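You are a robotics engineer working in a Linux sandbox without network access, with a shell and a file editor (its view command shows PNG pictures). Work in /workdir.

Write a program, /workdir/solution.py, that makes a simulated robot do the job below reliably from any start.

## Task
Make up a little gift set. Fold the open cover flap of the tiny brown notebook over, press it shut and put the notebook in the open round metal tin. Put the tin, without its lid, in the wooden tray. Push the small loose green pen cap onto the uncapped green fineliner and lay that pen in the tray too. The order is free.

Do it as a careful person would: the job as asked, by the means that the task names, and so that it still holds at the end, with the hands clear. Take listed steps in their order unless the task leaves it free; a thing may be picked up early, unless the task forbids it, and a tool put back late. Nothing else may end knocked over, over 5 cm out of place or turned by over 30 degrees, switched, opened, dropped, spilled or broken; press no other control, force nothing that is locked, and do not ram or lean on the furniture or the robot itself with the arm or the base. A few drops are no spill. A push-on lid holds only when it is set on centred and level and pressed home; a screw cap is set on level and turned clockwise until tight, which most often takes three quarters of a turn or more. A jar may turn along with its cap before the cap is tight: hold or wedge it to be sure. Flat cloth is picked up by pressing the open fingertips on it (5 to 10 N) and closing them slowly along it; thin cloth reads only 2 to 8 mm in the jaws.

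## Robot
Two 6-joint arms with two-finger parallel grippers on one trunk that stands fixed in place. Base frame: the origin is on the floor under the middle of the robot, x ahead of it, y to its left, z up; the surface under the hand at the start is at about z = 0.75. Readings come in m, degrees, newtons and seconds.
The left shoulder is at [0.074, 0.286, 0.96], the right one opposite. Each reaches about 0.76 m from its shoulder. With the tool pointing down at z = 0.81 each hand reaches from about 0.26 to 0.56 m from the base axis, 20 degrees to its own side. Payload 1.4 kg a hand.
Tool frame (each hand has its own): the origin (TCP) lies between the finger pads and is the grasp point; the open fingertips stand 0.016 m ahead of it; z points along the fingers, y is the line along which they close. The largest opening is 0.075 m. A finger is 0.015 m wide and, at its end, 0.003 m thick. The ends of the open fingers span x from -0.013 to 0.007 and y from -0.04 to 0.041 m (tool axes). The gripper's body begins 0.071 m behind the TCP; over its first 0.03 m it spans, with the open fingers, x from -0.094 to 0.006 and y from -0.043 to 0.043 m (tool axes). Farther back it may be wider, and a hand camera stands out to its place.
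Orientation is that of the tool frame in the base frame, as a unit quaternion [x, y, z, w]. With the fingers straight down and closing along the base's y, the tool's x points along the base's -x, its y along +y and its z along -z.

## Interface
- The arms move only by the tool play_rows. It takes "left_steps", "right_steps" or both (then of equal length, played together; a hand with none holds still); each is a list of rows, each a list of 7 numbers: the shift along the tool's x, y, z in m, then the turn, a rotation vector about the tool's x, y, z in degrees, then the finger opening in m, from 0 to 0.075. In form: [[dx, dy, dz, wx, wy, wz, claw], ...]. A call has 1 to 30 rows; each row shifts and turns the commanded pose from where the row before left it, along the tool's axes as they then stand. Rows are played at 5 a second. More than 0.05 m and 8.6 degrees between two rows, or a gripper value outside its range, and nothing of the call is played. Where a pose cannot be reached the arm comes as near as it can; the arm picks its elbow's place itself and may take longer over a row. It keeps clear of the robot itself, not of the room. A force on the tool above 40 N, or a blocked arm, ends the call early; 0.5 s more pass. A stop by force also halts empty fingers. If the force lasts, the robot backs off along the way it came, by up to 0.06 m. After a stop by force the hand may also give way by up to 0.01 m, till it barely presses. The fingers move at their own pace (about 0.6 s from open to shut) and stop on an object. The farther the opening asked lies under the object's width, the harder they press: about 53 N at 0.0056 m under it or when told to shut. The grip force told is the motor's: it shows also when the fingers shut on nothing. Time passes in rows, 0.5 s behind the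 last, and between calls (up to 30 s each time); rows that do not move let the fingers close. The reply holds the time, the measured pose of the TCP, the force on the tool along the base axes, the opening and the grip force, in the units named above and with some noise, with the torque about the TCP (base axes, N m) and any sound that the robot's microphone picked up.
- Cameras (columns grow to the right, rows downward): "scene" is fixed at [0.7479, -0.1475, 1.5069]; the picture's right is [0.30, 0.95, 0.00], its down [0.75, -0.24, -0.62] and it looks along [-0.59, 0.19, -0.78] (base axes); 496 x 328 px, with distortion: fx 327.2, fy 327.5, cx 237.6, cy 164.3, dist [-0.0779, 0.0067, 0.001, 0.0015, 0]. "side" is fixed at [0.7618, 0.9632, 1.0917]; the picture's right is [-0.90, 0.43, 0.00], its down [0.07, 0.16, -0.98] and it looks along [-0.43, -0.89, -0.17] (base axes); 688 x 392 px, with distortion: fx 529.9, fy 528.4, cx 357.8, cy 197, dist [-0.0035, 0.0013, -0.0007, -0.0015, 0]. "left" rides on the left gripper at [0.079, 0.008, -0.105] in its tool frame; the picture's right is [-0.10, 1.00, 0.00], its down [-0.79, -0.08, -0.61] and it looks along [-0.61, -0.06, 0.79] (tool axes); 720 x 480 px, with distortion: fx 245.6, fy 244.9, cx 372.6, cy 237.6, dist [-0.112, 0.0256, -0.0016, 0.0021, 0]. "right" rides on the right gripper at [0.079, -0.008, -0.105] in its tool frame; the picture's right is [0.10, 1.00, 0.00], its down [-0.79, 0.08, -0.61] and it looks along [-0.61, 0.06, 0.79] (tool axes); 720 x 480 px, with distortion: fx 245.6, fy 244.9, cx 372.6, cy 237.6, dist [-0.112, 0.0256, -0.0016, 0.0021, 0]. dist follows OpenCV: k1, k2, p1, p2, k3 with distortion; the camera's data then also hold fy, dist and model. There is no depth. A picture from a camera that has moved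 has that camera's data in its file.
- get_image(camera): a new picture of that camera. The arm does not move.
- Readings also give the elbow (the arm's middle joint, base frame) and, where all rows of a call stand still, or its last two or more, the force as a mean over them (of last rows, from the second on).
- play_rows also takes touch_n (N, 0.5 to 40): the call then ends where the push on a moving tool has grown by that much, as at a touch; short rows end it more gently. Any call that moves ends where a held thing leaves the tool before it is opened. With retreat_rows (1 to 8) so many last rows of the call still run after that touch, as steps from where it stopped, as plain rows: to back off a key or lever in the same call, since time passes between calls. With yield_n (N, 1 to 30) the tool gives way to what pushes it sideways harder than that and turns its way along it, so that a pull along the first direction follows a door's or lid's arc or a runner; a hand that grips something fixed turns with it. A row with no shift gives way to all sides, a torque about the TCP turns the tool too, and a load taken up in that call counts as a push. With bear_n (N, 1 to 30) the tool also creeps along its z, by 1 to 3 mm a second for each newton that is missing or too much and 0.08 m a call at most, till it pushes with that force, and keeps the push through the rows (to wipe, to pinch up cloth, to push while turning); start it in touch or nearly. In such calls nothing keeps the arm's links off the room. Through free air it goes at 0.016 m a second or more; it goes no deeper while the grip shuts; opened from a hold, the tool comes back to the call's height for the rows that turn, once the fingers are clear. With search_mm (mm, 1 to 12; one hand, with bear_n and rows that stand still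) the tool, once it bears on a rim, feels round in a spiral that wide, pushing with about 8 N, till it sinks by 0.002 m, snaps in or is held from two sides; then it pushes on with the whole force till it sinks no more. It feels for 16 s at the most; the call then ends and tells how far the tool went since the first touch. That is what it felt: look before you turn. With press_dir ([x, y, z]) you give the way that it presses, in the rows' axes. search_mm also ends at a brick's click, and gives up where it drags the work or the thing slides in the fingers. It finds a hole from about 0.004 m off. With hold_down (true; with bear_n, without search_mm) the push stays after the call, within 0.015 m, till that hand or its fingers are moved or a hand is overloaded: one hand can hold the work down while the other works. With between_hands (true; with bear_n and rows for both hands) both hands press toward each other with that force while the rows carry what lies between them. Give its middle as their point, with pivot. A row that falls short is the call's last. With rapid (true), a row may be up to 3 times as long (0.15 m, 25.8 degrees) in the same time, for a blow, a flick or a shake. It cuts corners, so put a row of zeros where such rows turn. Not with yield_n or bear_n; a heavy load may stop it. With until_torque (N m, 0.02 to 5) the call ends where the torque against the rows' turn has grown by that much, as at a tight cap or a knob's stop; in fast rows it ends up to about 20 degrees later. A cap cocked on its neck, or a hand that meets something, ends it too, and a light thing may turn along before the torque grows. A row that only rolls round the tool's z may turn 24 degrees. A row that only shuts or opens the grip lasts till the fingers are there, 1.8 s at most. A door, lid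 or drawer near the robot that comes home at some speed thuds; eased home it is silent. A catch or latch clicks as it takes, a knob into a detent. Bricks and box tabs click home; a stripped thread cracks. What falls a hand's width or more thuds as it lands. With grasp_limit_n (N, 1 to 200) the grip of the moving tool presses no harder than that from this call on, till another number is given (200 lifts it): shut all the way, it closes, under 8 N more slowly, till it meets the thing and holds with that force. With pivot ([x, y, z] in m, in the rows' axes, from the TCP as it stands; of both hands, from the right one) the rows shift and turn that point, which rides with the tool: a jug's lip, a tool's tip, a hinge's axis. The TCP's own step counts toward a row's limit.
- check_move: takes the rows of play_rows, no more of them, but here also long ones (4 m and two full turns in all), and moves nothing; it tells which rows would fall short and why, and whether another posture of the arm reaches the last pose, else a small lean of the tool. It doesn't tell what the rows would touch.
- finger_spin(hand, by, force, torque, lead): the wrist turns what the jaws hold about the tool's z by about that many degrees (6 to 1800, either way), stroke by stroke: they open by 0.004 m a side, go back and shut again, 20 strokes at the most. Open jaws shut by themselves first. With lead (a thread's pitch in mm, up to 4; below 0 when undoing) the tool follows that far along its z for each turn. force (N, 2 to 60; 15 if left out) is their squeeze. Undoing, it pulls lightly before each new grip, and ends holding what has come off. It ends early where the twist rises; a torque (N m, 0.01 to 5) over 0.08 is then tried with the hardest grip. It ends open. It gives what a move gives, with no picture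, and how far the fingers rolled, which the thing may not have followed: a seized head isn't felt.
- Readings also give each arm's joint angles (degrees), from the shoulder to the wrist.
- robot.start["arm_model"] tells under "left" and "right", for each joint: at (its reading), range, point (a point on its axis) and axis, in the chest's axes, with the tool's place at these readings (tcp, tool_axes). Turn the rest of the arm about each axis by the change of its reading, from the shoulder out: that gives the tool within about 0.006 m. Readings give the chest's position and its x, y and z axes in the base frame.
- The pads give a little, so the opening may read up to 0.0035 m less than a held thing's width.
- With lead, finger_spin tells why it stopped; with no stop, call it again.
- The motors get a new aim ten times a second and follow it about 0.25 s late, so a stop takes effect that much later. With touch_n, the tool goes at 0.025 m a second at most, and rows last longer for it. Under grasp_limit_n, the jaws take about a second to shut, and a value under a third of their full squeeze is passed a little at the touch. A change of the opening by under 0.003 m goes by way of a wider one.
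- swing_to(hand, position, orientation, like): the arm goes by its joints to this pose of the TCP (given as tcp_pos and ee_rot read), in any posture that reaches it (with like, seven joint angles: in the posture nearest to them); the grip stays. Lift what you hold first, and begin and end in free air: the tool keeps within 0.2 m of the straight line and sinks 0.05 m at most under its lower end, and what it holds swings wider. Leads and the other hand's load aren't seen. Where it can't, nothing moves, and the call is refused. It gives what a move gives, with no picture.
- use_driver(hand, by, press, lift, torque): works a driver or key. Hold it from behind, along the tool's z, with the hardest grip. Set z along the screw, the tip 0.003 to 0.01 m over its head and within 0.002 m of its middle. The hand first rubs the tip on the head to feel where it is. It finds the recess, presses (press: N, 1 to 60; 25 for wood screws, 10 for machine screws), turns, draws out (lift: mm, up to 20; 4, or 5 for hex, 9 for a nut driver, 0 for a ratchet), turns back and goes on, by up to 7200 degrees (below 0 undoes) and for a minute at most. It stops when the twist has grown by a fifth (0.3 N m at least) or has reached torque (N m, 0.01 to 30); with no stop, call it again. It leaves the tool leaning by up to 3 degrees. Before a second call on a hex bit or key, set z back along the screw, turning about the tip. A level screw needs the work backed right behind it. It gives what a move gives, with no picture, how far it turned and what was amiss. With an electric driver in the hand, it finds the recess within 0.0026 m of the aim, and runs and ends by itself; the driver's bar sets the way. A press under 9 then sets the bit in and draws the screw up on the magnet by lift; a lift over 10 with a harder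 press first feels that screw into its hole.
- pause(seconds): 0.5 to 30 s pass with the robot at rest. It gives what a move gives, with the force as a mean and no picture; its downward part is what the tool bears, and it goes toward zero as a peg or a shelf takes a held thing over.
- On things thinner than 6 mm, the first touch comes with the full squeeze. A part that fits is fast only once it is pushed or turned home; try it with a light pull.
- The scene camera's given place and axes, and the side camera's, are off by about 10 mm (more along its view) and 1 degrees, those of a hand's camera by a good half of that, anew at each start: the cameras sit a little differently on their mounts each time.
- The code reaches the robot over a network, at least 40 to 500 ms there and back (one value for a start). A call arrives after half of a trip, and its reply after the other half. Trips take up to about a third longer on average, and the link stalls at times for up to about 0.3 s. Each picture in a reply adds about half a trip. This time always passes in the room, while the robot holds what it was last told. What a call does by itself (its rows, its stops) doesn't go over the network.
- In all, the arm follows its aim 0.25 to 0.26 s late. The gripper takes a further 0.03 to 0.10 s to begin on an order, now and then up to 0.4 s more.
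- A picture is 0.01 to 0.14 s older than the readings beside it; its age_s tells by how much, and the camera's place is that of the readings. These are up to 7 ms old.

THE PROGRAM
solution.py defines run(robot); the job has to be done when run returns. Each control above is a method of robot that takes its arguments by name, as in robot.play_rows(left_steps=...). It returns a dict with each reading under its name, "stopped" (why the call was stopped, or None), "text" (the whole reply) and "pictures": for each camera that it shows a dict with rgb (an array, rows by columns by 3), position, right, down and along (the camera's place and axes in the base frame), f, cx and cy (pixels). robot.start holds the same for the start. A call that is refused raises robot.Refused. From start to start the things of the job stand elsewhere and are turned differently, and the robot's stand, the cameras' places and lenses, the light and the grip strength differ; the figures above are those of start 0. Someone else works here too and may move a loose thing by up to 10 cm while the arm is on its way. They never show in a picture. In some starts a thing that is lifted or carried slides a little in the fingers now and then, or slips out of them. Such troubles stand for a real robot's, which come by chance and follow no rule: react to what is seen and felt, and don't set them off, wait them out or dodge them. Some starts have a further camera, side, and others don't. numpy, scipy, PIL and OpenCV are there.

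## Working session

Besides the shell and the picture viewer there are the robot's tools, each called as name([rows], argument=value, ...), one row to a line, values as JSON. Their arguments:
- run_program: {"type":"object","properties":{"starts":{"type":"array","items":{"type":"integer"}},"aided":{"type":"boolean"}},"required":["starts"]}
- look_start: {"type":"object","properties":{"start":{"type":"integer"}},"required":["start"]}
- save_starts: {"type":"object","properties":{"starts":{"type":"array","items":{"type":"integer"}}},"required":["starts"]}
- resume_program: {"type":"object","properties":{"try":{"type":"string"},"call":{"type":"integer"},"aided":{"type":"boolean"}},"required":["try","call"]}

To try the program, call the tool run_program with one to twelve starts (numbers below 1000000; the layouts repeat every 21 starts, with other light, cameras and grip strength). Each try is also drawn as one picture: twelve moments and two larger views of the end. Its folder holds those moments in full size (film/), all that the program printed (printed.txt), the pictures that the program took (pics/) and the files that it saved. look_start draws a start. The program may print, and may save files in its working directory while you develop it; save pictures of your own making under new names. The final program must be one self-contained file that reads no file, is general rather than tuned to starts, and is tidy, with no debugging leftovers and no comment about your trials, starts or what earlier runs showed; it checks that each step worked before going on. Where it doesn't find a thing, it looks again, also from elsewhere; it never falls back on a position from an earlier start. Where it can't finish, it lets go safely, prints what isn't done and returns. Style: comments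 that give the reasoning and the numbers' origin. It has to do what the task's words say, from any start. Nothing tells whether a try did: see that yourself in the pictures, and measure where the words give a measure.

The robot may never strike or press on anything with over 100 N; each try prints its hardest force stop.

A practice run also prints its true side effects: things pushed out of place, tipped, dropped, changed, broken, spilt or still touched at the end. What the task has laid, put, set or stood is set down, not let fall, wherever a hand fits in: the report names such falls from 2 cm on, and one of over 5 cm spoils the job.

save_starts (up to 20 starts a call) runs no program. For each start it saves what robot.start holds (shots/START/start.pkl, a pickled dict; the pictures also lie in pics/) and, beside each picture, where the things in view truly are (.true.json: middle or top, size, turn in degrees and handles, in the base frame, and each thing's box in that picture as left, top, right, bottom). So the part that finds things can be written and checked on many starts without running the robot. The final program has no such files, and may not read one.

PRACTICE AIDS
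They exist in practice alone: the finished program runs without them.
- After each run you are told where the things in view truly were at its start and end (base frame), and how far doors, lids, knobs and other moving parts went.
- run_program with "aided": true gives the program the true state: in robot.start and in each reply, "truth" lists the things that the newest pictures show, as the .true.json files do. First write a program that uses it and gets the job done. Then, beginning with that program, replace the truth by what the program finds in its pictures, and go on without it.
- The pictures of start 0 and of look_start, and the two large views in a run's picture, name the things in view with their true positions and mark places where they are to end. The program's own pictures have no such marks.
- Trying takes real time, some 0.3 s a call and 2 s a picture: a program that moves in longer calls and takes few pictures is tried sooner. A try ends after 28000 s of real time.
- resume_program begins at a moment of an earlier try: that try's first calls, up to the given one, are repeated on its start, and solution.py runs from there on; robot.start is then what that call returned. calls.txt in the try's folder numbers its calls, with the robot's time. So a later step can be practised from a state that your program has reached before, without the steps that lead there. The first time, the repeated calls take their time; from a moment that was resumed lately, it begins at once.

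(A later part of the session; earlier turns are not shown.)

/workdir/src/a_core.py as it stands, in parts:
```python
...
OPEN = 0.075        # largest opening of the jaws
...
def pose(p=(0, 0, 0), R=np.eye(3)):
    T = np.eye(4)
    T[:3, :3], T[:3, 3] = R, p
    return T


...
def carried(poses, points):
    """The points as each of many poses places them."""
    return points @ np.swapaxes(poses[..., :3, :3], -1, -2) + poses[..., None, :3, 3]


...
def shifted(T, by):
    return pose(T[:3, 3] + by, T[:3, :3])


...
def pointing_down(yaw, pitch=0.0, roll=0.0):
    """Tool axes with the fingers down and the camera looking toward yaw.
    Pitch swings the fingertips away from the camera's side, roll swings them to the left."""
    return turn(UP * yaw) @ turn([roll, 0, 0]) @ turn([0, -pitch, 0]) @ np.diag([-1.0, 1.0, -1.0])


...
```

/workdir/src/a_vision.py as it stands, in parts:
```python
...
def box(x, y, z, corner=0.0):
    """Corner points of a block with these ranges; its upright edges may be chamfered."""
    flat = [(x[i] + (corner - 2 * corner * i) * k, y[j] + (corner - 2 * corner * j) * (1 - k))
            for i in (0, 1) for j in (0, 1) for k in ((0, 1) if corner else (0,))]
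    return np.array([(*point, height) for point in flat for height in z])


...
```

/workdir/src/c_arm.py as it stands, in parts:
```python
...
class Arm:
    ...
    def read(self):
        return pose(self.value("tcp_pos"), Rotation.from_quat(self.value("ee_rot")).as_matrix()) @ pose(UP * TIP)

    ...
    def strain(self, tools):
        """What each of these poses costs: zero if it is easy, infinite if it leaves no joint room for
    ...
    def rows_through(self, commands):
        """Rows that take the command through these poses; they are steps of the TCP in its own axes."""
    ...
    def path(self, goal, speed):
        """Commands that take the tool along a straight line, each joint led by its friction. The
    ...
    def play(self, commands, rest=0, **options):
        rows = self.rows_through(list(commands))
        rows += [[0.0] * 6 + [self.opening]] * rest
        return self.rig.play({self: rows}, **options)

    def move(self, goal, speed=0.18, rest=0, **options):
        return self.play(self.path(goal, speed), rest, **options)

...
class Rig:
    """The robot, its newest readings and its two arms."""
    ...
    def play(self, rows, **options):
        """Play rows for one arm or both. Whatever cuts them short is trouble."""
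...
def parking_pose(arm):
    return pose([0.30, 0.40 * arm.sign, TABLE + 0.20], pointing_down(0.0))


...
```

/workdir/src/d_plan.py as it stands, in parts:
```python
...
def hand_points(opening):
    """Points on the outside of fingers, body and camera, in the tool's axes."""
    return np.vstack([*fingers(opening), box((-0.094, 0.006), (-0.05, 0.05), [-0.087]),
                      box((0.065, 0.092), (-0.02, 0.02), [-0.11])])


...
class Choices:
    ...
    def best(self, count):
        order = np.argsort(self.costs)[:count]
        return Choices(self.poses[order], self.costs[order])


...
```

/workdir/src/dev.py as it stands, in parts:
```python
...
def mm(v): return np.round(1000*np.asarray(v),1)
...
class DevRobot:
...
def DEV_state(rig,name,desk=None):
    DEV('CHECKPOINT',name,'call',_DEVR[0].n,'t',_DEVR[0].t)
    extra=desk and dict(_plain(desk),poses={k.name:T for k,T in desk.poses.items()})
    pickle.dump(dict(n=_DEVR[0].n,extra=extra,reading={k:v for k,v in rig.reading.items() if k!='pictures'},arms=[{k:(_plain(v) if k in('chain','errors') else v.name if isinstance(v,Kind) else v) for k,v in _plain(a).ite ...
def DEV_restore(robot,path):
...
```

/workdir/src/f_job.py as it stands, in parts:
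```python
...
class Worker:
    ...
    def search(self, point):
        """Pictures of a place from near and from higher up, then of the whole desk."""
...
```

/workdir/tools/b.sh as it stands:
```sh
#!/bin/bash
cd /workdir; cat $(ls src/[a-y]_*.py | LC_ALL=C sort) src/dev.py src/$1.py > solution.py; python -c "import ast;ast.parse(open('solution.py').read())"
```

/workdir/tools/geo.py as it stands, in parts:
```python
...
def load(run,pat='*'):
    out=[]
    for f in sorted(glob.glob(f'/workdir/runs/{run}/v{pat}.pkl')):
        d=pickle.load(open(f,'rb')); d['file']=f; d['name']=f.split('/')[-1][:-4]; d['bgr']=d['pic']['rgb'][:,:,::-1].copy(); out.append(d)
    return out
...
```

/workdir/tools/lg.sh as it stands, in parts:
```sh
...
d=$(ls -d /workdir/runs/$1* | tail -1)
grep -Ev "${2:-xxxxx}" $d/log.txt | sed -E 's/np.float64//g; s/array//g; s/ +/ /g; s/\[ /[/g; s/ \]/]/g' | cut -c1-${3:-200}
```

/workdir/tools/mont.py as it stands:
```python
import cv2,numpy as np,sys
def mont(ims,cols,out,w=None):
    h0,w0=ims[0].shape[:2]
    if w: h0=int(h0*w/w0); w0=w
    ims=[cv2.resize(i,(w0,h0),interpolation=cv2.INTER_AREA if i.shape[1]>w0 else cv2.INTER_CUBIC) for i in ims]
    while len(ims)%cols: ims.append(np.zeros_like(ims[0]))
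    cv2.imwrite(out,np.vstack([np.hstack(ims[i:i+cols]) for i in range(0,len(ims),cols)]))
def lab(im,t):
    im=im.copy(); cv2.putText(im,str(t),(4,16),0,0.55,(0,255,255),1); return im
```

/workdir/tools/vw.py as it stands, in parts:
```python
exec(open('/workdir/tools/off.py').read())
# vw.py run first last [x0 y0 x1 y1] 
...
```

```bash
cd /workdir && grep -n heard runs/019_*/log.txt; grep -E "DIST|step|heard|pull|eased" runs/014_start7/log.txt | sed -E 's/np.float64//g; s/array//g; s/ +/ /g; s/\[ /[/g; s/ \]/]/g' | cut -c1-150 | tail -60; cat src/e7.py | tail -32
```

```text
runs/019_start11/log.txt:14:   call 52 play_rows t 126.1 {'heard': 'thud'}
runs/019_start13/log.txt:15:   call 53 play_rows t 120.9 {'heard': 'thud'}
runs/019_start3/log.txt:17:   call 55 play_rows t 141.5 {'heard': 'thud'}
DIST 56.8
132 step [0.5 1.5 0.9] [-0.4 0.6] FL [4.7 0.2 -1.] FR [-3. -0.9 -0.9] lead [-25.3 -4.4 6.3] [14.7 1.6 1.7] pen [-18.9 -3.7 -2.4]
133 step [-2. 0.7 -0.6] [-0.4 1.1] FL [3.8 1. -1.5] FR [-15.1 0.9 -0.6] lead [-20.8 -4.4 7.5] [25. 1.7 0.6] pen [-10.9 -1.1 -0.7]
134 step [-2.5 0.6 -0.] [-1.3 1.5] FL [4.4 0.5 -3.] FR [-13.9 -0.2 -0.2] lead [-22.4 -3.5 8.5] [29.6 1.6 1.] pen [-2.6 -1.5 -1.1]
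135 step [-3.2 0.5 0.7] [-1.6 1.1] FL [4.1 1. -3.] FR [-1.6 -1.6 -0.2] lead [-23.6 -3.1 8.8] [34.2 2.2 1.2] pen [-0.8 -1.2 -1.2]
DIST 56.7
137 step [-3.3 0.4 0.3] [-1.1 1.2] FL [4.4 -0. -2.] FR [-1.8 -1. -0.7] lead [-27.6 -4.6 8.4] [36.4 1.2 0.5] pen [2.1 0.8 0.1]
138 step [-2.7 1. 0.5] [-1.4 0.9] FL [7.6 2.4 -2.5] FR [-6.4 -0.5 -0.1] lead [-31.2 -6.2 8.] [39. 0.4 -0.2] pen [2.4 1. 0.3]
139 step [-2.9 1.3 0.9] [-1.4 0.8] FL [7.4 3.1 -2.] FR [-4.5 -2.1 -0.4] lead [-35.1 -7.7 7.6] [41.3 0.2 -0.7] pen [2.5 0.5 0.1]
140 step [-2.5 1.5 1.] [-1.2 1.2] FL [8.8 3. -2.8] FR [-12.2 -0.6 0.6] lead [-38.6 -9.1 7.9] [44. 0.1 -0.8] pen [2.2 0.2 -0.4]
DIST 57.4
142 step [-2.3 1.1 1.1] [-1.4 1.2] FL [9.2 -0.9 -1.2] FR [-1. -2.6 0.7] lead [-42.2 -10. 7.9] [46.8 0.1 -0.7] pen [1.8 -0. -0.7]
 call 143 play_rows t 143.7 {'heard': 'snap'}
143 step [-3.7 1.3 1.] [-1.4 1.2] FL [9.6 -1.8 0.2] FR [-10.4 -0.1 0.] lead [-43.7 -12.4 7.4] [50.3 0. -1.8] pen [0.9 1.2 0.2]
144 step [-4.3 1.6 1.4] [-1.1 1.3] FL [9. 4.1 -0.7] FR [-7.9 -1.5 -0.1] lead [-46. -14. 7.1] [54. -0.1 -2.1] pen [1.2 0.2 -0.3]
145 step [-4.5 1. 0.9] [-1. 1.4] FL [9.4 1.1 -1.6] FR [-8. -1.1 1.] lead [-48.4 -15.6 7.] [57.9 -0.1 -2.4] pen [1.3 0.8 -0.4]
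DIST 56.0
147 step [-4.7 1.3 1.1] [-1.1 1.2] FL [10.4 1.2 -1.8] FR [-11.4 0.8 -0.3] lead [-50.7 -17.3 6.8] [61.8 -0.2 -2.9] pen [1.3 0.5 -0.2]
148 step [-5.1 1.8 1.5] [-1.3 1.] FL [10.9 2.9 -1.4] FR [-13. -0.6 0.1] lead [-53. -18.9 6.7] [65.7 -1. -3.] pen [1.5 -0.1 -0.6]
149 step [-5.4 1.2 1.8] [-1.1 1.4] FL [10.5 -1.1 -0.1] FR [-0.5 -2.2 0.1] lead [-57.7 -18.3 8.5] [67.2 1.5 -0.2] pen [3.9 -1.9 -3.1]
150 step [-6.1 1. 2.1] [-1.2 1.3] FL [12.7 2.2 -0.1] FR [-3.1 -3. -0.3] lead [-60.8 -20.5 8.6] [70. 0.8 0.7] pen [3.5 0.3 -2.]
DIST 55.3
152 step [-6. 1.3 1.9] [-1. 1.3] FL [11.7 0.9 0.8] FR [-13.1 -1.8 -0.4] lead [-64.4 -21.4 9.3] [73. 1.3 1.9] pen [3.3 -0.6 -2.1]
153 step [-6.7 0.8 1.7] [-0.3 0.6] FL [8.5 -1.7 0.5] FR [0.1 -2.7 0.4] lead [-59.3 -24. 7.8] [71.7 0.6 1.3] pen [1. 1. 0.1]
154 step [-7.6 -0.2 1.3] [0.5 -0.5] FL [8.6 1.2 -0.8] FR [2.8 -3.9 0.3] lead [-57. -24.3 7.] [67.4 0.8 2.] pen [3.9 0.1 -0.3]
155 step [-7.2 -0.2 1.4] [0.9 -1.3] FL [8.6 0.3 -0.1] FR [0.8 -2.4 -0.5] lead [-53.9 -24.5 5.9] [64.2 1.3 2.3] pen [3.7 -0.3 0.2]
156 step [-6.9 -0.5 1.3] [1. -1.6] FL [7.7 0.1 -1.1] FR [1.1 -3.2 -0.1] lead [-51.2 -24.7 4.5] [60.6 1.6 2.5] pen [3.9 -0.1 0.5]
DIST 56.0
158 step [-6.5 0.1 1.2] [1.3 -1.8] FL [6.6 1.8 -0.5] FR [-7.3 -1.7 -1.] lead [-49.7 -24. 3.7] [55.9 2.2 3.4] pen [5. -1.5 0.3]
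159 step [-6.3 -0.8 0.6] [1.2 -1.3] FL [9.1 1.8 -0.5] FR [-14.9 -0.4 -1.4] lead [-47.7 -23.1 3.1] [51.7 2.6 3.8] pen [4.8 -0.7 0.2]
160 step [-5.8 -0.1 0.7] [1.2 -1.5] FL [8.2 4.3 -0.4] FR [-13.7 -1.3 -0.8] lead [-43.3 -23.6 1.1] [50. 2.8 2.] pen [1.9 -0.1 2.]
161 step [-4.7 -0.3 0.4] [1.2 -1.8] FL [7.3 1.2 0.2] FR [-14.3 -0.3 -0.5] lead [-39.4 -23.2 -0.2] [47.5 3.1 1.5] pen [1.9 -0.2 1.6]
162 step [-5. -0.6 -0.5] [1.3 -1.4] FL [7.6 0.2 -1.] FR [-16.7 -0.6 -1.5] lead [-38. -20.6 0.4] [43. 4.9 2.6] pen [3.4 -1.9 -0.]
DIST 56.0
164 step [-5.2 -0.4 0.4] [1.3 -1.5] FL [6.7 3.4 0.] FR [2.4 -2.4 -1.1] lead [-35.1 -20.6 -0.9] [39.2 5.2 2.3] pen [3.3 -0.5 1.]
165 step [-4.9 -0.8 0.1] [1.3 -1.6] FL [5.9 1.9 -0.4] FR [0.1 -2.2 -0.9] lead [-32.4 -20.1 -1.8] [35.6 5.2 2.2] pen [3. -0.1 1.]
166 step [-4.8 -0. 0.4] [1.3 -1.4] FL [4.7 2.2 0.5] FR [8.5 -4. -0.7] lead [-29.7 -19.5 -2.8] [31.9 5.2 2.] pen [3.1 -1. 1.1]
167 step [-4.4 -0.1 0.3] [1.2 -1.3] FL [4.6 0.6 1.] FR [5.9 -3.7 -1.6] lead [-27. -19.1 -3.8] [28.5 5.7 1.5] pen [2.8 -0.7 1.3]
168 step [-4.3 0. 0.2] [1.1 -1.2] FL [3.5 1.2 0.8] FR [1.2 -1.8 -0.6] lead [-24.2 -18.3 -4.4] [25.1 6.4 1.4] pen [2.6 -1.1 0.9]
DIST 56.0
170 step [-4.1 -0.3 0.4] [1.1 -1.2] FL [2.5 4.7 -0.7] FR [4.9 -3.3 -1.7] lead [-21.3 -18. -5.4] [21.6 6.8 1.1] pen [2.5 -0.6 1.]
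171 step [-3.8 -0.2 0.] [1. -1.1] FL [1.7 0.4 0.9] FR [3.4 -2.3 -1.2] lead [-18.9 -17.3 -5.6] [17.9 7.2 1.3] pen [2.6 -0.7 0.6]
172 step [-2.9 0.2 -0.2] [0.9 -1.1] FL [2. 0.2 0.5] FR [-7.6 -0. -0.7] lead [-15.3 -18.2 -7.4] [15.8 6.9 -0.8] pen [0.9 0.4 2.4]
173 step [-3.1 -0. 0.] [0.9 -1.2] FL [1.8 0.3 0.5] FR [5.6 -3. -1.4] lead [-11.7 -18.4 -8.9] [12.7 6.9 -2.] pen [1.2 0.3 2.]
174 step [-3.2 -0.2 -0.1] [1.4 -1.2] FL [1.3 0.3 2.1] FR [7.2 -2.6 -0.9] lead [-8.8 -17.2 -9.7] [8.9 7.7 -2.2] pen [1.9 -0.9 1.3]
DIST 56.0
176 step [-2.3 -0.3 -0.4] [1.2 -1.4] FL [0.1 0.3 1.6] FR [-4.9 -1.6 0.5] lead [-6.2 -16.8 -10.8] [5.9 7.9 -2.8] pen [1.5 -0.3 1.6]
177 step [-0.6 -0.4 -0.] [1. -1.2] FL [-1.1 1. 2.8] FR [-5.7 -0.1 0.] lead [-5. -15.6 -11.4] [2.2 9. -2.6] pen [1.6 -1.1 0.8]
178 step [0.5 -0.4 -0.] [1.3 -1.1] FL [-2.3 -1.6 3.3] FR [-0.4 -0.6 0.3] lead [-2.9 -14.6 -10.7] [-1. 9.6 -1.2] pen [0.6 -1. -0.6]
179 step [1.3 -1. -0.1] [0.9 -0.9] FL [-1.1 -0.2 0.8] FR [-3.9 -0.6 -0.9] lead [-0.9 -12.8 -10.] [-4.7 10.6 0.3] pen [0.4 -1.2 -1.2]
180 step [2. -0.9 0.1] [1.2 -1.1] FL [-2.7 1.3 2.3] FR [11.4 -3.5 -1.1] lead [2.3 -13. -10.8] [-7.5 10.1 0.2] pen [-0.9 0.3 0.3]
DIST 56.6
182 step [2.5 -1.1 -0.1] [1. -0.9] FL [-2.6 1.5 2.] FR [8.4 -2.9 -0.1] lead [6. -13. -11.7] [-9.8 9.5 -0.3] pen [-1.9 0.8 0.8]
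183 step [3.2 -1. -0.4] [0.9 -0.9] FL [-3.4 -0.9 2.7] FR [8.5 -2.2 -0.2] lead [9.2 -12.9 -12.4] [-12.3 9. -0.8] pen [-2. 0.7 0.9]
184 step [3.6 -1. -0.4] [0.9 -1.2] FL [-3.6 0. 1.8] FR [11.2 -1.9 0.1] lead [12.5 -12.7 -13.] [-15.3 8.4 -0.9] pen [-2. 0.8 0.8]
 call 185 play_rows t 174.4 {'heard': 'pop'}
185 step [29.7 -6.1 -3.] [-1.3 2.9] FL [-0.1 -0.7 2.5] FR [-5.6 0.9 -0.9] lead [3.4 -9.3 -9.2] [-4.4 4.6 1.1] pen [-15.5 3.8 -3.6]
186 step [45.2 -5.2 -11.9] [-1.6 3.3] FL [-0. -0.8 1.5] FR [4.2 -0.6 1.6] lead [0.2 -3.2 -5.] [0.4 0.9 -5.3] pen [-23.3 4.3 4.2]
DIST 101.7
        g=flat(T)@G; a.lower(g); a.grip(0,200); DEV_arm(a,'gripped'); H[a.side]=inverse(G)
        a.move(shifted(g,UP*0.04),0.05); DEV_arm(a,'lifted',shifted(g,UP*0.04)); v=a.look(); DEV_true('fineliner pen','pen cap')
        s=track(v,kind,a.pose@H[a.side],[.003,.003,.003,0,.1,.02]); DEV('H',mm((inverse(a.pose)@s.pose)[:3,3]))
        goal=S@pose([off,0,0],turn([np.radians(-30*roll),0,0]))@G
        if a is rig.right: a.move(shifted(goal,[0.03,-0.06,0]),0.1); goalr=goal
        else: a.move(shifted(goal,[-0.03,0.04,0]),0.1); rig.right.reach(goalr,.003); a.reach(goal,.003)
    L,R=rig.left,rig.right
    def measure():
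        V=[a.look() for a in rig.arms]; DEV_true('fineliner pen','pen cap')
        for a,kind,xs in ((R,BARE_PEN,(-0.03,0.02)),(L,LOOSE_CAP,(0.0,0.025))):
            T=a.pose@H[a.side]
            seen=[track(v,kind,T,[.004,.004,.004,0.3*(a is L),.05,.05]) for v in V]
            p,q=[crossing(seen,[x,0,0]) for x in xs]; d=unit(q-p)
            N=pose(p-d*xs[0],turn(np.cross(T[:3,0],d))@T[:3,:3]); H[a.side]=inverse(a.pose)@N; DEV('H',kind.name,mm(H[a.side][:3,3]),dg(H[a.side][1:3,0]))
        rel('measured')
    def rel(tag):
        M=inverse(R.pose@H['right'])@L.pose@H['left']; DEV(robot.n,tag,mm(M[:3,3]),dg(M[1:3,0]),'FL',(L.force@S[:3,:3]).round(1),'FR',(R.force@S[:3,:3]).round(1),'lead',mm((L.command-L.read)[:3,3]@S[:3,:3]),'pen',mm(apply(inverse(S)@R.pose@H['right'],[0,0,0]))); return M
    def goal_at(gap):
        Pn=R.pose@H['right']; C=S@pose([0,0,0],turn([np.radians(30),0,0]))
        return pose(apply(Pn,[gap,0,0]),turn(np.cross(C[:3,0],Pn[:3,0]))@C[:3,:3])@inverse(H['left'])
    for i in range(2):
        measure(); L.reach(goal_at(0.034),0.001)
    measure()
    DEV_state(rig,'station',(P,H))
    for i in range(30):
        M=rel('push')
        L.play([L.nudged(goal_at(M[0,3]-0.003),M[0,3]>0.015)])
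        if i%4==3: R.look(); DEV_true('fineliner pen','pen cap')
        if (L.force@S[:3,0])>22: break
    rel('end')
    for a in rig.arms: a.look()
    DEV_state(rig,'pushed',(P,H))
```

```bash
cd /workdir && cat > src/e11.py <<'E'
def run(robot):
    robot=DevRobot(robot); rig=Rig(robot); rng=np.random.default_rng(0); out=[]
    rig.play({arm: arm.rows_through(arm.path(parking_pose(arm), 0.18)) for arm in rig.arms})
    for arm in rig.arms:
        arm.move(pose([0.38,0.1*arm.sign,0.85],pointing_down(-0.5*arm.sign)))
        n=0
        while n<350:
            y=rng.uniform(-0.2,0.2); z=rng.uniform(0.745,0.86); yaw=rng.uniform(-np.pi,np.pi); pitch=np.radians(rng.uniform(-15,45)); roll=np.radians(rng.uniform(-35,35))
            P=[pose([x,y,z],pointing_down(yaw,pitch,roll)) for x in 0.36-0.007*np.arange(30)]
            if not np.isfinite(arm.strain(np.array(P[:22]))).all(): continue
            c=arm.command; rows=arm.rows_through(P); arm.command=c; n+=1
            try: r=robot.robot.check_move(**{arm.side+'_steps':rows})
            except robot.Refused as e: r={'text':'REF '+str(e)}
            out.append((arm.side,P,{k:v for k,v in r.items() if k!='pictures'}))
        arm.move(parking_pose(arm))
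    pickle.dump(out,open('probe.pkl','wb')); DEV_state(rig,'x')
E
tools/b.sh e11
```

```text
(no output)
```

run_program(starts=[11], aided=true)

```text
start 11: the program ran to its end; ended at 171 s after 705 calls; force stops 0; side effects: none; picture: runs/020_start11/film.png
truly, at the start (base frame, m): tiny notebook cover middle [0.52, -0.163, 0.764], turned to 131.4 degrees (shut 0.0, open 180.0); tiny notebook middle [0.52, -0.134, 0.753], turned -90.0 degrees; round tin middle [0.416, -0.046, 0.764], turned -53.0 degrees; wooden display tray middle [0.618, 0.114, 0.759], turned -112.0 degrees; fineliner pen middle [0.419, 0.08, 0.755], turned -90.0 degrees; pen cap middle [0.491, 0.141, 0.756], turned -45.0 degrees; eighth tiny notebook leaf middle [0.52, -0.134, 0.756], turned to 0.0 degrees (shut 0.0, open 180.0)
truly, at the end (base frame, m): tiny notebook cover middle [0.52, -0.163, 0.764], turned to 131.4 degrees (shut 0.0, open 180.0); tiny notebook middle [0.52, -0.134, 0.753], turned -90.0 degrees; round tin middle [0.416, -0.046, 0.764], turned -53.0 degrees; wooden display tray middle [0.618, 0.114, 0.759], turned -112.0 degrees; fineliner pen middle [0.419, 0.08, 0.755], turned -90.0 degrees; pen cap middle [0.491, 0.141, 0.756], turned -45.0 degrees; eighth tiny notebook leaf middle [0.52, -0.134, 0.756], turned to 0.0 degrees (shut 0.0, open 180.0); tiny notebook charm middle [0.551, -0.156, 0.755], turned to 0.0 degrees (shut -70.0, open 70.0)
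truly, parts that move: tiny notebook cover turns from 0 (shut) to 180 (open) degrees: 131.4 at the start, 131.4 to 131.4 on the way, 131.4 at the end; eighth tiny notebook leaf turns from 0 (shut) to 180 (open) degrees: 0 at the start, 0 to 0 on the way, 0 at the end; tiny notebook charm turns from -70 (shut) to 70 (open) degrees: 0 at the start, 0 to 0 on the way, 0 at the end; thirteenth tiny sketchbook leaf turns from 0 (shut) to 180 (open) degrees: 111 at the start, 111 to 111 on the way, 111 at the end; tiny sketchbook cover turns from 0 (shut) to 180 (open) degrees: 126.2 at the start, 126.2 to 126.2 on the way, 126.2 at the end; eleventh tiny sketchbook leaf turns from 0 (shut) to 180 (open) degrees: 4.7 at the start, 4.7 to 4.7 on the way, 4.7 at the end; twelfth tiny sketchbook leaf turns from 0 (shut) to 180 (open) degrees: 6.8 at the start, 6.8 to 6.8 on the way, 6.8 at the end; tenth tiny sketchbook leaf turns from 0 (shut) to 180 (open) degrees: 3.2 at the start, 3.2 to 3.2 on the way, 3.2 at the end
```

```bash
cd /workdir && python - <<'E'
import pickle
o=pickle.load(open('runs/020_start11/probe.pkl','rb'))
for s,P,r in o[:5]: print(s,{k:str(v)[:500] for k,v in r.items() if k!='truth'})
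E
```

```text
left {'stopped': 'None', 'text': "left hand would fall short: row 22, 23, 24, 25, 26, 27, 28, 29, 30 (row 22: the arm would meet the robot's body; short by 0.009 m and 0.0 degrees; no clear posture reaches the last pose from here)", 'left hand would fall short': "row 22, 23, 24, 25, 26, 27, 28, 29, 30 (row 22: the arm would meet the robot's body; short by 0.009 m and 0.0 degrees; no clear posture reaches the last pose from here)"}
left {'stopped': 'None', 'text': "left hand would fall short: row 23, 24, 25, 26, 27, 28, 29, 30 (row 23: the arm would meet the robot's body; short by 0.01 m and 0.0 degrees; no clear posture reaches the last pose from here)", 'left hand would fall short': "row 23, 24, 25, 26, 27, 28, 29, 30 (row 23: the arm would meet the robot's body; short by 0.01 m and 0.0 degrees; no clear posture reaches the last pose from here)"}
left {'stopped': 'None', 'text': "left hand would fall short: row 26, 27, 28, 29, 30 (row 26: the arm would meet the robot's body; short by 0.008 m and 0.0 degrees; no clear posture reaches the last pose from here)", 'left hand would fall short': "row 26, 27, 28, 29, 30 (row 26: the arm would meet the robot's body; short by 0.008 m and 0.0 degrees; no clear posture reaches the last pose from here)"}
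left {'stopped': 'None', 'text': "left hand would fall short: row 26, 27, 28, 29, 30 (row 26: the arm would meet the robot's body; short by 0.008 m and 0.0 degrees; no clear posture reaches the last pose from here)", 'left hand would fall short': "row 26, 27, 28, 29, 30 (row 26: the arm would meet the robot's body; short by 0.008 m and 0.0 degrees; no clear posture reaches the last pose from here)"}
left {'stopped': 'None', 'text': "left hand would fall short: row 10, 11, 12, 13, 14, 15, 16, 17, 18, 19, 20, 21, 22, 23, 24, 25, 26, 27, 28, 29, 30 (row 10: the arm would meet the robot's body; short by 0.009 m and 0.0 degrees; no clear posture reaches the last pose from here)", 'left hand would fall short': "row 10, 11, 12, 13, 14, 15, 16, 17, 18, 19, 20, 21, 22, 23, 24, 25, 26, 27, 28, 29, 30 (row 10: the arm would meet the robot's body; short by 0.009 m and 0.0 degrees; no clear posture reaches the last pose from here)"}
```

```bash
cd /workdir && cat > /tmp/t2.py <<'E'
exec(open('/workdir/tools/off.py').read())
import re,collections
o=pickle.load(open('runs/020_start11/probe.pkl','rb'))
D=[];why=collections.Counter()
for s,P,r in o:
    m=re.search(r"\(row (\d+): ([^;]*); short by ([\d.]+)",r['text'])
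    why[m.group(2) if m else r['text'][:40]]+=1
    if m and 'body' in m.group(2):
        k=int(m.group(1))-1
        if k>0: D.append((s,shifted(P[k],[0.0035,0,0]),1))
    elif not m: D.append((s,P[-1],0))
print(why)
T=np.array([d[1] for d in D]); hit=np.array([d[2] for d in D])>0; left=np.array([d[0]=='left' for d in D])
m=carried(T,hand_points(OPEN))[...,0].min(1)
print('model min x at hit',mm(np.percentile(m[hit],[0,5,25,50,75,95,100])))
pickle.dump((T,hit,left),open('/tmp/probe.pkl','wb'))
import matplotlib
E
python /tmp/t2.py 2>&1 | head -5; cat > /tmp/t3.py <<'E'
exec(open('/workdir/tools/off.py').read())
T,hit,left=pickle.load(open('/tmp/probe.pkl','rb'))
n=-T[:,0,:3]  # direction toward robot in tool axes
az=np.degrees(np.arctan2(n[:,1],n[:,0])); el=np.degrees(np.arcsin(-n[:,2]))
m=carried(T,hand_points(OPEN))[...,0].min(1)
im=np.full((900,1500,3),255,np.uint8)
for a,e,t,h,l,mi in zip(az,el,T,hit,left,m):
    c=cv2.applyColorMap(np.uint8([[np.clip((mi-0.12)/0.12*255,0,255)]]),cv2.COLORMAP_JET)[0,0]*0.8
    if h: cv2.putText(im,str(int(1000*mi)),(int(730+a*4),int(450-e*8)),0,0.42,tuple(map(int,c)),1)
cv2.imwrite('v/a.png',im)
E
python /tmp/t3.py
```

```text
Counter({"the arm would meet the robot's body": 691, 'every row is in reach': 8, 'the arm would meet the other arm': 1})
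model min x at hit [ 32.7  67.2 107.5 149.4 166.4 180.7 192.8]
Traceback (most recent call last):
  File "/tmp/t2.py", line 17, in <module>
    import matplotlib
```

View /workdir/v/a.png

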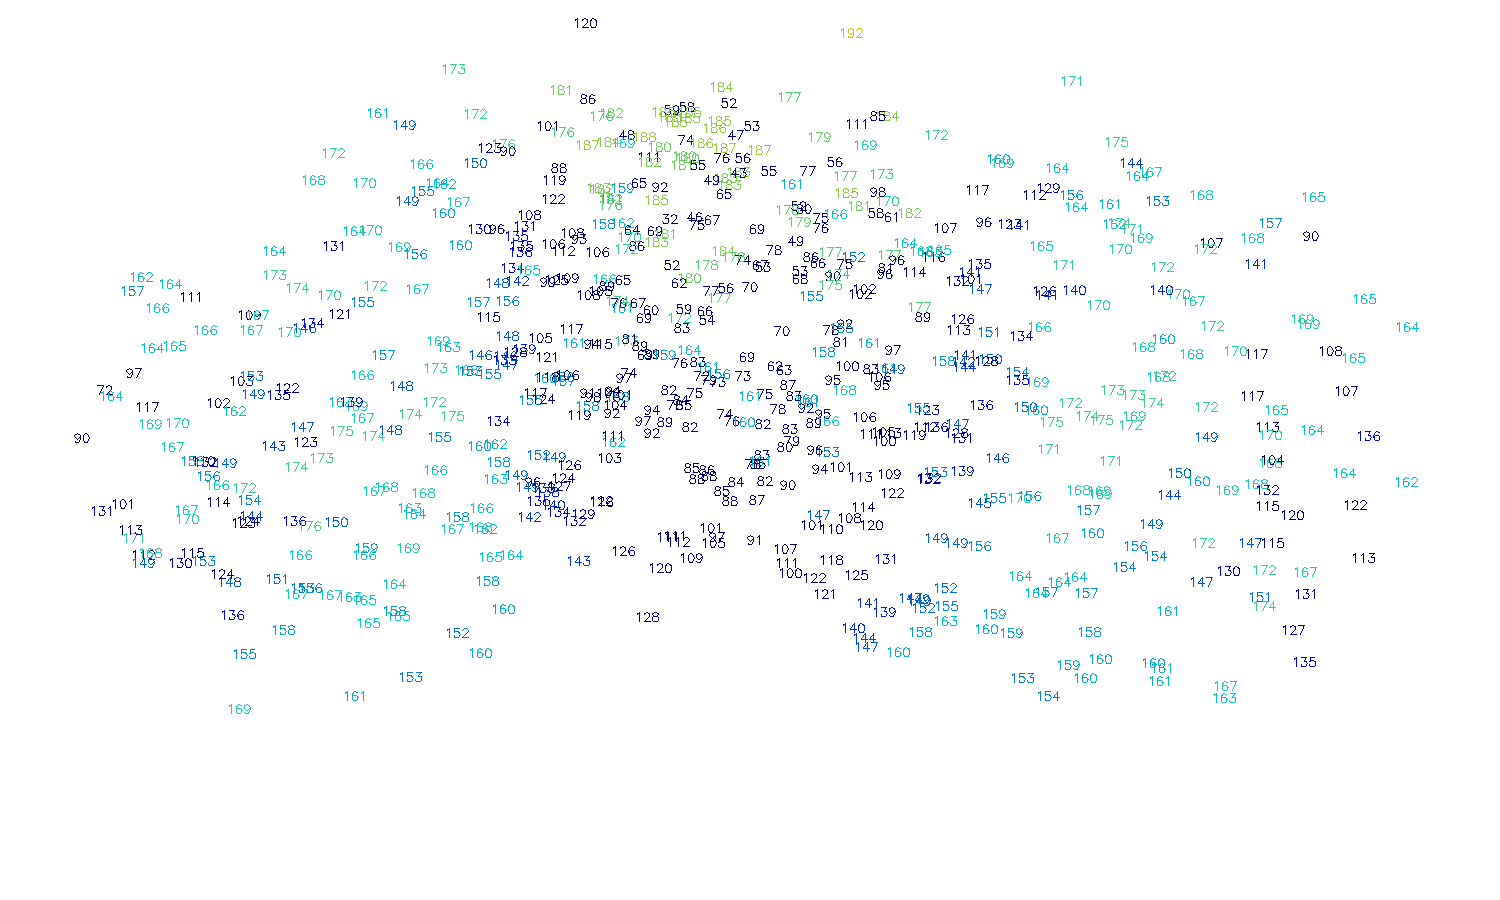

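```bash
cd /workdir && cat > /tmp/t3.py <<'E'
exec(open('/workdir/tools/off.py').read())
T,hit,left=pickle.load(open('/tmp/probe.pkl','rb'))
rig,_=DEV_restore(None,'runs/020_start11/ck_x.pkl'); print('wrist',mm(rig.left.chain.wrist),mm(rig.left.chain.link.real))
def pts(p):
    # capsules: (x0,y0,z0,x1,y1,z1,r), mirrored in y
    C=p[2:].reshape(-1,7); t=np.linspace(0,1,6)[:,None,None]
    P=(C[:,:3]*(1-t)+C[:,3:6]*t).reshape(-1,3); r=np.tile(C[:,6],6)
    return np.vstack([P,P*[1,-1,1]]),np.r_[r,r]
def gap(p):
    P,r=pts(p); W=carried(T,P); dx=W[...,0]-0.135; dz=np.maximum(W[...,2]-p[1],p[0]-W[...,2])
    d=np.hypot(np.maximum(dx,0),np.maximum(dz,0))+np.minimum(np.maximum(dx,dz),0)-r
    return d.min(1)
def res(p):
    g=gap(p); return np.r_[np.where(hit,g,np.minimum(g,0))*1000,(p-p0)*20]
rng=np.random.default_rng(0); best=None
for k in range(6):
    p0=np.r_[0.81,0.87, 0,0.04,0,-0.03,0.045,-0.07,0.02,  -0.08,0.04,-0.095,-0.01,0.04,-0.095,0.035, -0.045,0.01,-0.1,-0.045,0.01,-0.22,0.06, 0.02,0,-0.14,0.08,0.01,-0.13,0.04]
    p0[2:]+=rng.normal(0,0.005,len(p0)-2)*(k>0)
    s=least_squares(res,p0,loss='soft_l1',f_scale=3,max_nfev=60,x_scale=0.01)
    print(round(s.cost),np.percentile(gap(s.x)[hit]*1000,[0,1,10,50,90,99,100]).round(1))
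    if best is None or s.cost<best.cost: best=s
print(mm(best.x[:2])); print(mm(best.x[2:].reshape(-1,7)))
g=gap(best.x)
for i in np.argsort(-g*hit)[:12]: print(mm(g[i]),left[i],mm(T[i,:3,3]),T[i,:3,2].round(2),T[i,:3,0].round(2))
E
python /tmp/t3.py
```

```text
wrist [ -43.9   -0.  -182.3] 74.0
2469 [-8.3 -6.5 -3.7 -0.   4.2  9.6 15.8]
2469 [-8.3 -6.5 -3.7 -0.   4.2  9.6 15.8]
2482 [-8.3 -6.5 -3.7 -0.   4.3  9.6 15.7]
2482 [-8.5 -6.5 -3.7  0.   4.3  9.6 15.8]
2480 [-8.3 -6.5 -3.8  0.   4.3  9.5 15.7]
2490 [-8.5 -6.5 -3.8  0.   4.3  9.6 15.8]
[805.2 845.5]
[[  -1.5   37.3  -15.4  -69.    49.   -77.    38.3]
 [ -84.5   52.2  -77.8   -2.5   52.4  -69.1   40. ]
 [ -46.4    5.3  -99.7  -45.9    6.9 -219.8   51.8]
 [  25.9  -21.6 -139.3   98.    -2.5 -140.3   30.1]]
15.8 True [230.5 171.8 837. ] [ 0.45 -0.39 -0.8 ] [-0.66  0.46 -0.59]
15.6 False [ 209.5 -176.4  814.6] [ 0.26  0.3  -0.92] [-0.86 -0.35 -0.36]
15.2 True [223.5 172.4 837.3] [ 0.43 -0.32 -0.85] [-0.61  0.59 -0.53]
11.0 True [ 272.5 -102.4  752. ] [ 0.22 -0.48 -0.85] [-0.83 -0.55  0.09]
10.9 True [286.5  93.  797.2] [ 0.3   0.56 -0.77] [-0.69 -0.44 -0.58]
10.6 False [ 251.5 -199.4  824.7] [ 0.65 -0.22 -0.73] [-0.67 -0.62 -0.41]
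9.7 True [307.5 127.9 773.4] [ 0.49  0.09 -0.87] [-0.65 -0.63 -0.43]
9.5 True [ 265.5 -113.2  753.6] [ 0.1  -0.5  -0.86] [-0.96 -0.29  0.05]
9.2 False [ 321.5 -147.3  777.9] [ 0.61 -0.36 -0.71] [-0.62  0.35 -0.71]
9.2 False [314.5 118.7 776.5] [ 0.45  0.29 -0.85] [-0.84  0.45 -0.29]
8.3 True [195.5  49.9 848.1] [-0.14 -0.27 -0.95] [-0.69  0.72 -0.1 ]
8.0 True [ 265.5 -173.5  749.8] [ 0.1  -0.49 -0.87] [-0.95 -0.29  0.06]
```

```bash
cd /workdir && cat tools/lay.py | head -60; cat > /tmp/t3.py <<'E'
exec(open('/workdir/tools/off.py').read())
T,hit,left=pickle.load(open('/tmp/probe.pkl','rb'))
B=np.vstack([box((0,0),(-0.037,0.037),[-0.015]),box((-0.085,-0.002),(-0.052,0.052),[-0.075]),box((-0.06,-0.03),(-0.015,0.015),(-0.14,-0.2)),[[0.03,0,-0.14],[0.09,0,-0.14]]])
W=carried(T,B)
for wall in (0.05,0.07,0.09):
    g=np.minimum(np.hypot(np.maximum(W[...,0]-0.135,0),np.maximum(np.abs(W[...,2]-0.825)-0.02,0)),W[...,0]-wall).min(1)-0.04
    print(wall,np.percentile(g[hit]*1000,[0,1,10,50,90,99,100]).round(1))
g=np.minimum(np.hypot(np.maximum(W[...,0]-0.135,0),np.maximum(W[...,2]-0.845,0)),W[...,0]-0.07).min(1)-0.04
print(wall,np.percentile(g[hit]*1000,[0,1,10,50,90,99,100]).round(1))
E
python /tmp/t3.py
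```

```text
import pickle,json,glob,sys,numpy as np
def things(s):
    th={}
    for f in glob.glob(f'/workdir/shots/{s}/pics/*.true.json'):
        for t in json.load(open(f))['things']:
            th[(t['name'],tuple(t['centre']))]=t
    return list(th.values())
def layout(s):
    T=things(s)+(things(s+21) if s+21<=40 else [])
    def g(n,f=lambda t:True):
        c=[t for t in T if t['name']==n and f(t)]
        return max(c,key=lambda t:t['centre'][1]) if c else None
    return dict(book=g('tiny notebook'),tin=g('round tin'),tray=g('wooden display tray'),pen=g('fineliner pen',lambda t:t['size'][2]==0.141),cap=g('pen cap',lambda t:abs(t['yaw']+123)>0.5 and t['size'][0]==0.011))
if __name__=='__main__':
    for s in range(21):
        L=layout(s)
        print(s,*[f"{k} {t['centre'][0]:.3f},{t['centre'][1]:.3f}"+(f" y{t.get('yaw',0):.0f}" if k in('tray','book') else '') if t else k+' -' for k,t in L.items()])
0.05 [-64.7 -51.3 -10.5  -1.3   4.2  11.   17.6]
0.07 [-84.7 -71.3 -29.6  -1.9   3.6   8.4  16.8]
0.09 [-104.7  -91.3  -49.6   -3.4    3.     7.1   16.1]
0.09 [-84.7 -71.3 -29.6  -2.2   3.6   8.4  16.8]
```

```bash
cd /workdir && cat >> /tmp/t3.py <<'E'
for r in (0.05,0.06,0.07,0.08,0.09):
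    g=np.minimum(np.hypot(np.maximum(W[...,0]-0.135,0),np.maximum(W[...,2]-0.845,0)),np.hypot(W[...,0]-0.074,np.abs(W[...,1])-0.286)-r).min(1)-0.04
    print('ped',r,np.percentile(g[hit]*1000,[0,1,10,50,90,99,100]).round(1))
E
python /tmp/t3.py | grep ped; python tools/lay.py
```

```text
ped 0.05 [-51.6 -33.3  -7.4  -1.    4.1  10.2  16.8]
ped 0.06 [-61.6 -43.3  -7.9  -1.2   3.9  10.2  16.8]
ped 0.07 [-71.6 -53.3  -8.3  -1.2   3.7  10.2  16.8]
ped 0.08 [-81.6 -63.3  -9.6  -1.5   3.6  10.2  16.8]
ped 0.09 [-91.6 -73.3 -17.5  -1.8   3.5  10.2  16.8]
0 book 0.320,-0.134 y-90 tin 0.214,-0.083 tray 0.486,0.073 y86 pen 0.219,0.080 cap 0.291,0.141
1 book 0.370,-0.134 y-90 tin 0.293,-0.035 tray 0.534,0.061 y-87 pen 0.269,0.080 cap 0.341,0.141
2 book 0.370,-0.234 y-90 tin 0.334,-0.103 tray 0.504,-0.040 y-88 pen 0.269,-0.020 cap 0.341,0.041
3 book 0.370,-0.084 y-90 tin 0.263,0.035 tray 0.515,0.129 y91 pen 0.269,0.130 cap 0.341,0.191
4 book 0.370,-0.134 y-90 tin 0.253,-0.094 tray 0.521,0.119 y-86 pen 0.269,0.080 cap 0.341,0.141
5 book 0.420,-0.134 y-90 tin 0.387,-0.011 tray 0.559,-0.020 y80 pen 0.319,0.080 cap 0.391,0.141
6 book 0.470,-0.184 y-90 tin 0.357,-0.063 tray 0.517,-0.023 y-90 pen 0.369,0.030 cap 0.441,0.091
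7 book 0.420,-0.084 y-90 tin 0.549,-0.014 tray 0.561,0.164 y-85 pen 0.319,0.130 cap 0.391,0.191
8 book 0.370,-0.034 y-90 tin 0.464,-0.005 tray 0.522,0.211 y81 pen 0.269,0.180 cap 0.341,0.241
9 book 0.420,-0.184 y-90 tin 0.323,-0.122 tray 0.511,0.078 y90 pen 0.319,0.030 cap 0.391,0.091
10 book 0.320,-0.184 y-90 tin 0.411,-0.172 tray 0.427,0.029 y-105 pen 0.219,0.030 cap 0.291,0.091
11 book 0.520,-0.134 y-90 tin 0.416,-0.046 tray 0.618,0.114 y-112 pen 0.419,0.080 cap 0.491,0.141
12 book 0.370,-0.234 y-90 tin 0.261,-0.086 tray 0.540,-0.003 y-96 pen 0.269,-0.020 cap 0.341,0.041
13 book 0.320,-0.134 y-90 tin 0.266,-0.045 tray 0.492,0.070 y-91 pen 0.219,0.080 cap 0.291,0.141
14 book 0.370,-0.034 y-90 tin 0.315,0.091 tray 0.535,0.096 y-93 pen 0.269,0.180 cap 0.341,0.241
15 book 0.470,-0.134 y-90 tin 0.449,-0.015 tray 0.600,0.105 y-85 pen 0.369,0.080 cap 0.441,0.141
16 book 0.420,-0.134 y-90 tin 0.382,-0.037 tray 0.555,0.015 y-113 pen 0.319,0.080 cap 0.391,0.141
17 book 0.370,-0.134 y-90 tin 0.339,-0.042 tray 0.510,0.129 y87 pen 0.269,0.080 cap 0.341,0.141
18 book 0.420,-0.134 y-90 tin 0.362,-0.014 tray 0.581,0.020 y-89 pen 0.319,0.080 cap 0.391,0.141
19 book 0.420,-0.134 y-90 tin 0.361,-0.023 tray 0.563,0.083 y-99 pen 0.319,0.080 cap 0.391,0.141
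20 book 0.420,-0.134 y-90 tin 0.458,-0.010 tray 0.539,0.137 y155 pen 0.319,0.080 cap 0.391,0.141
```

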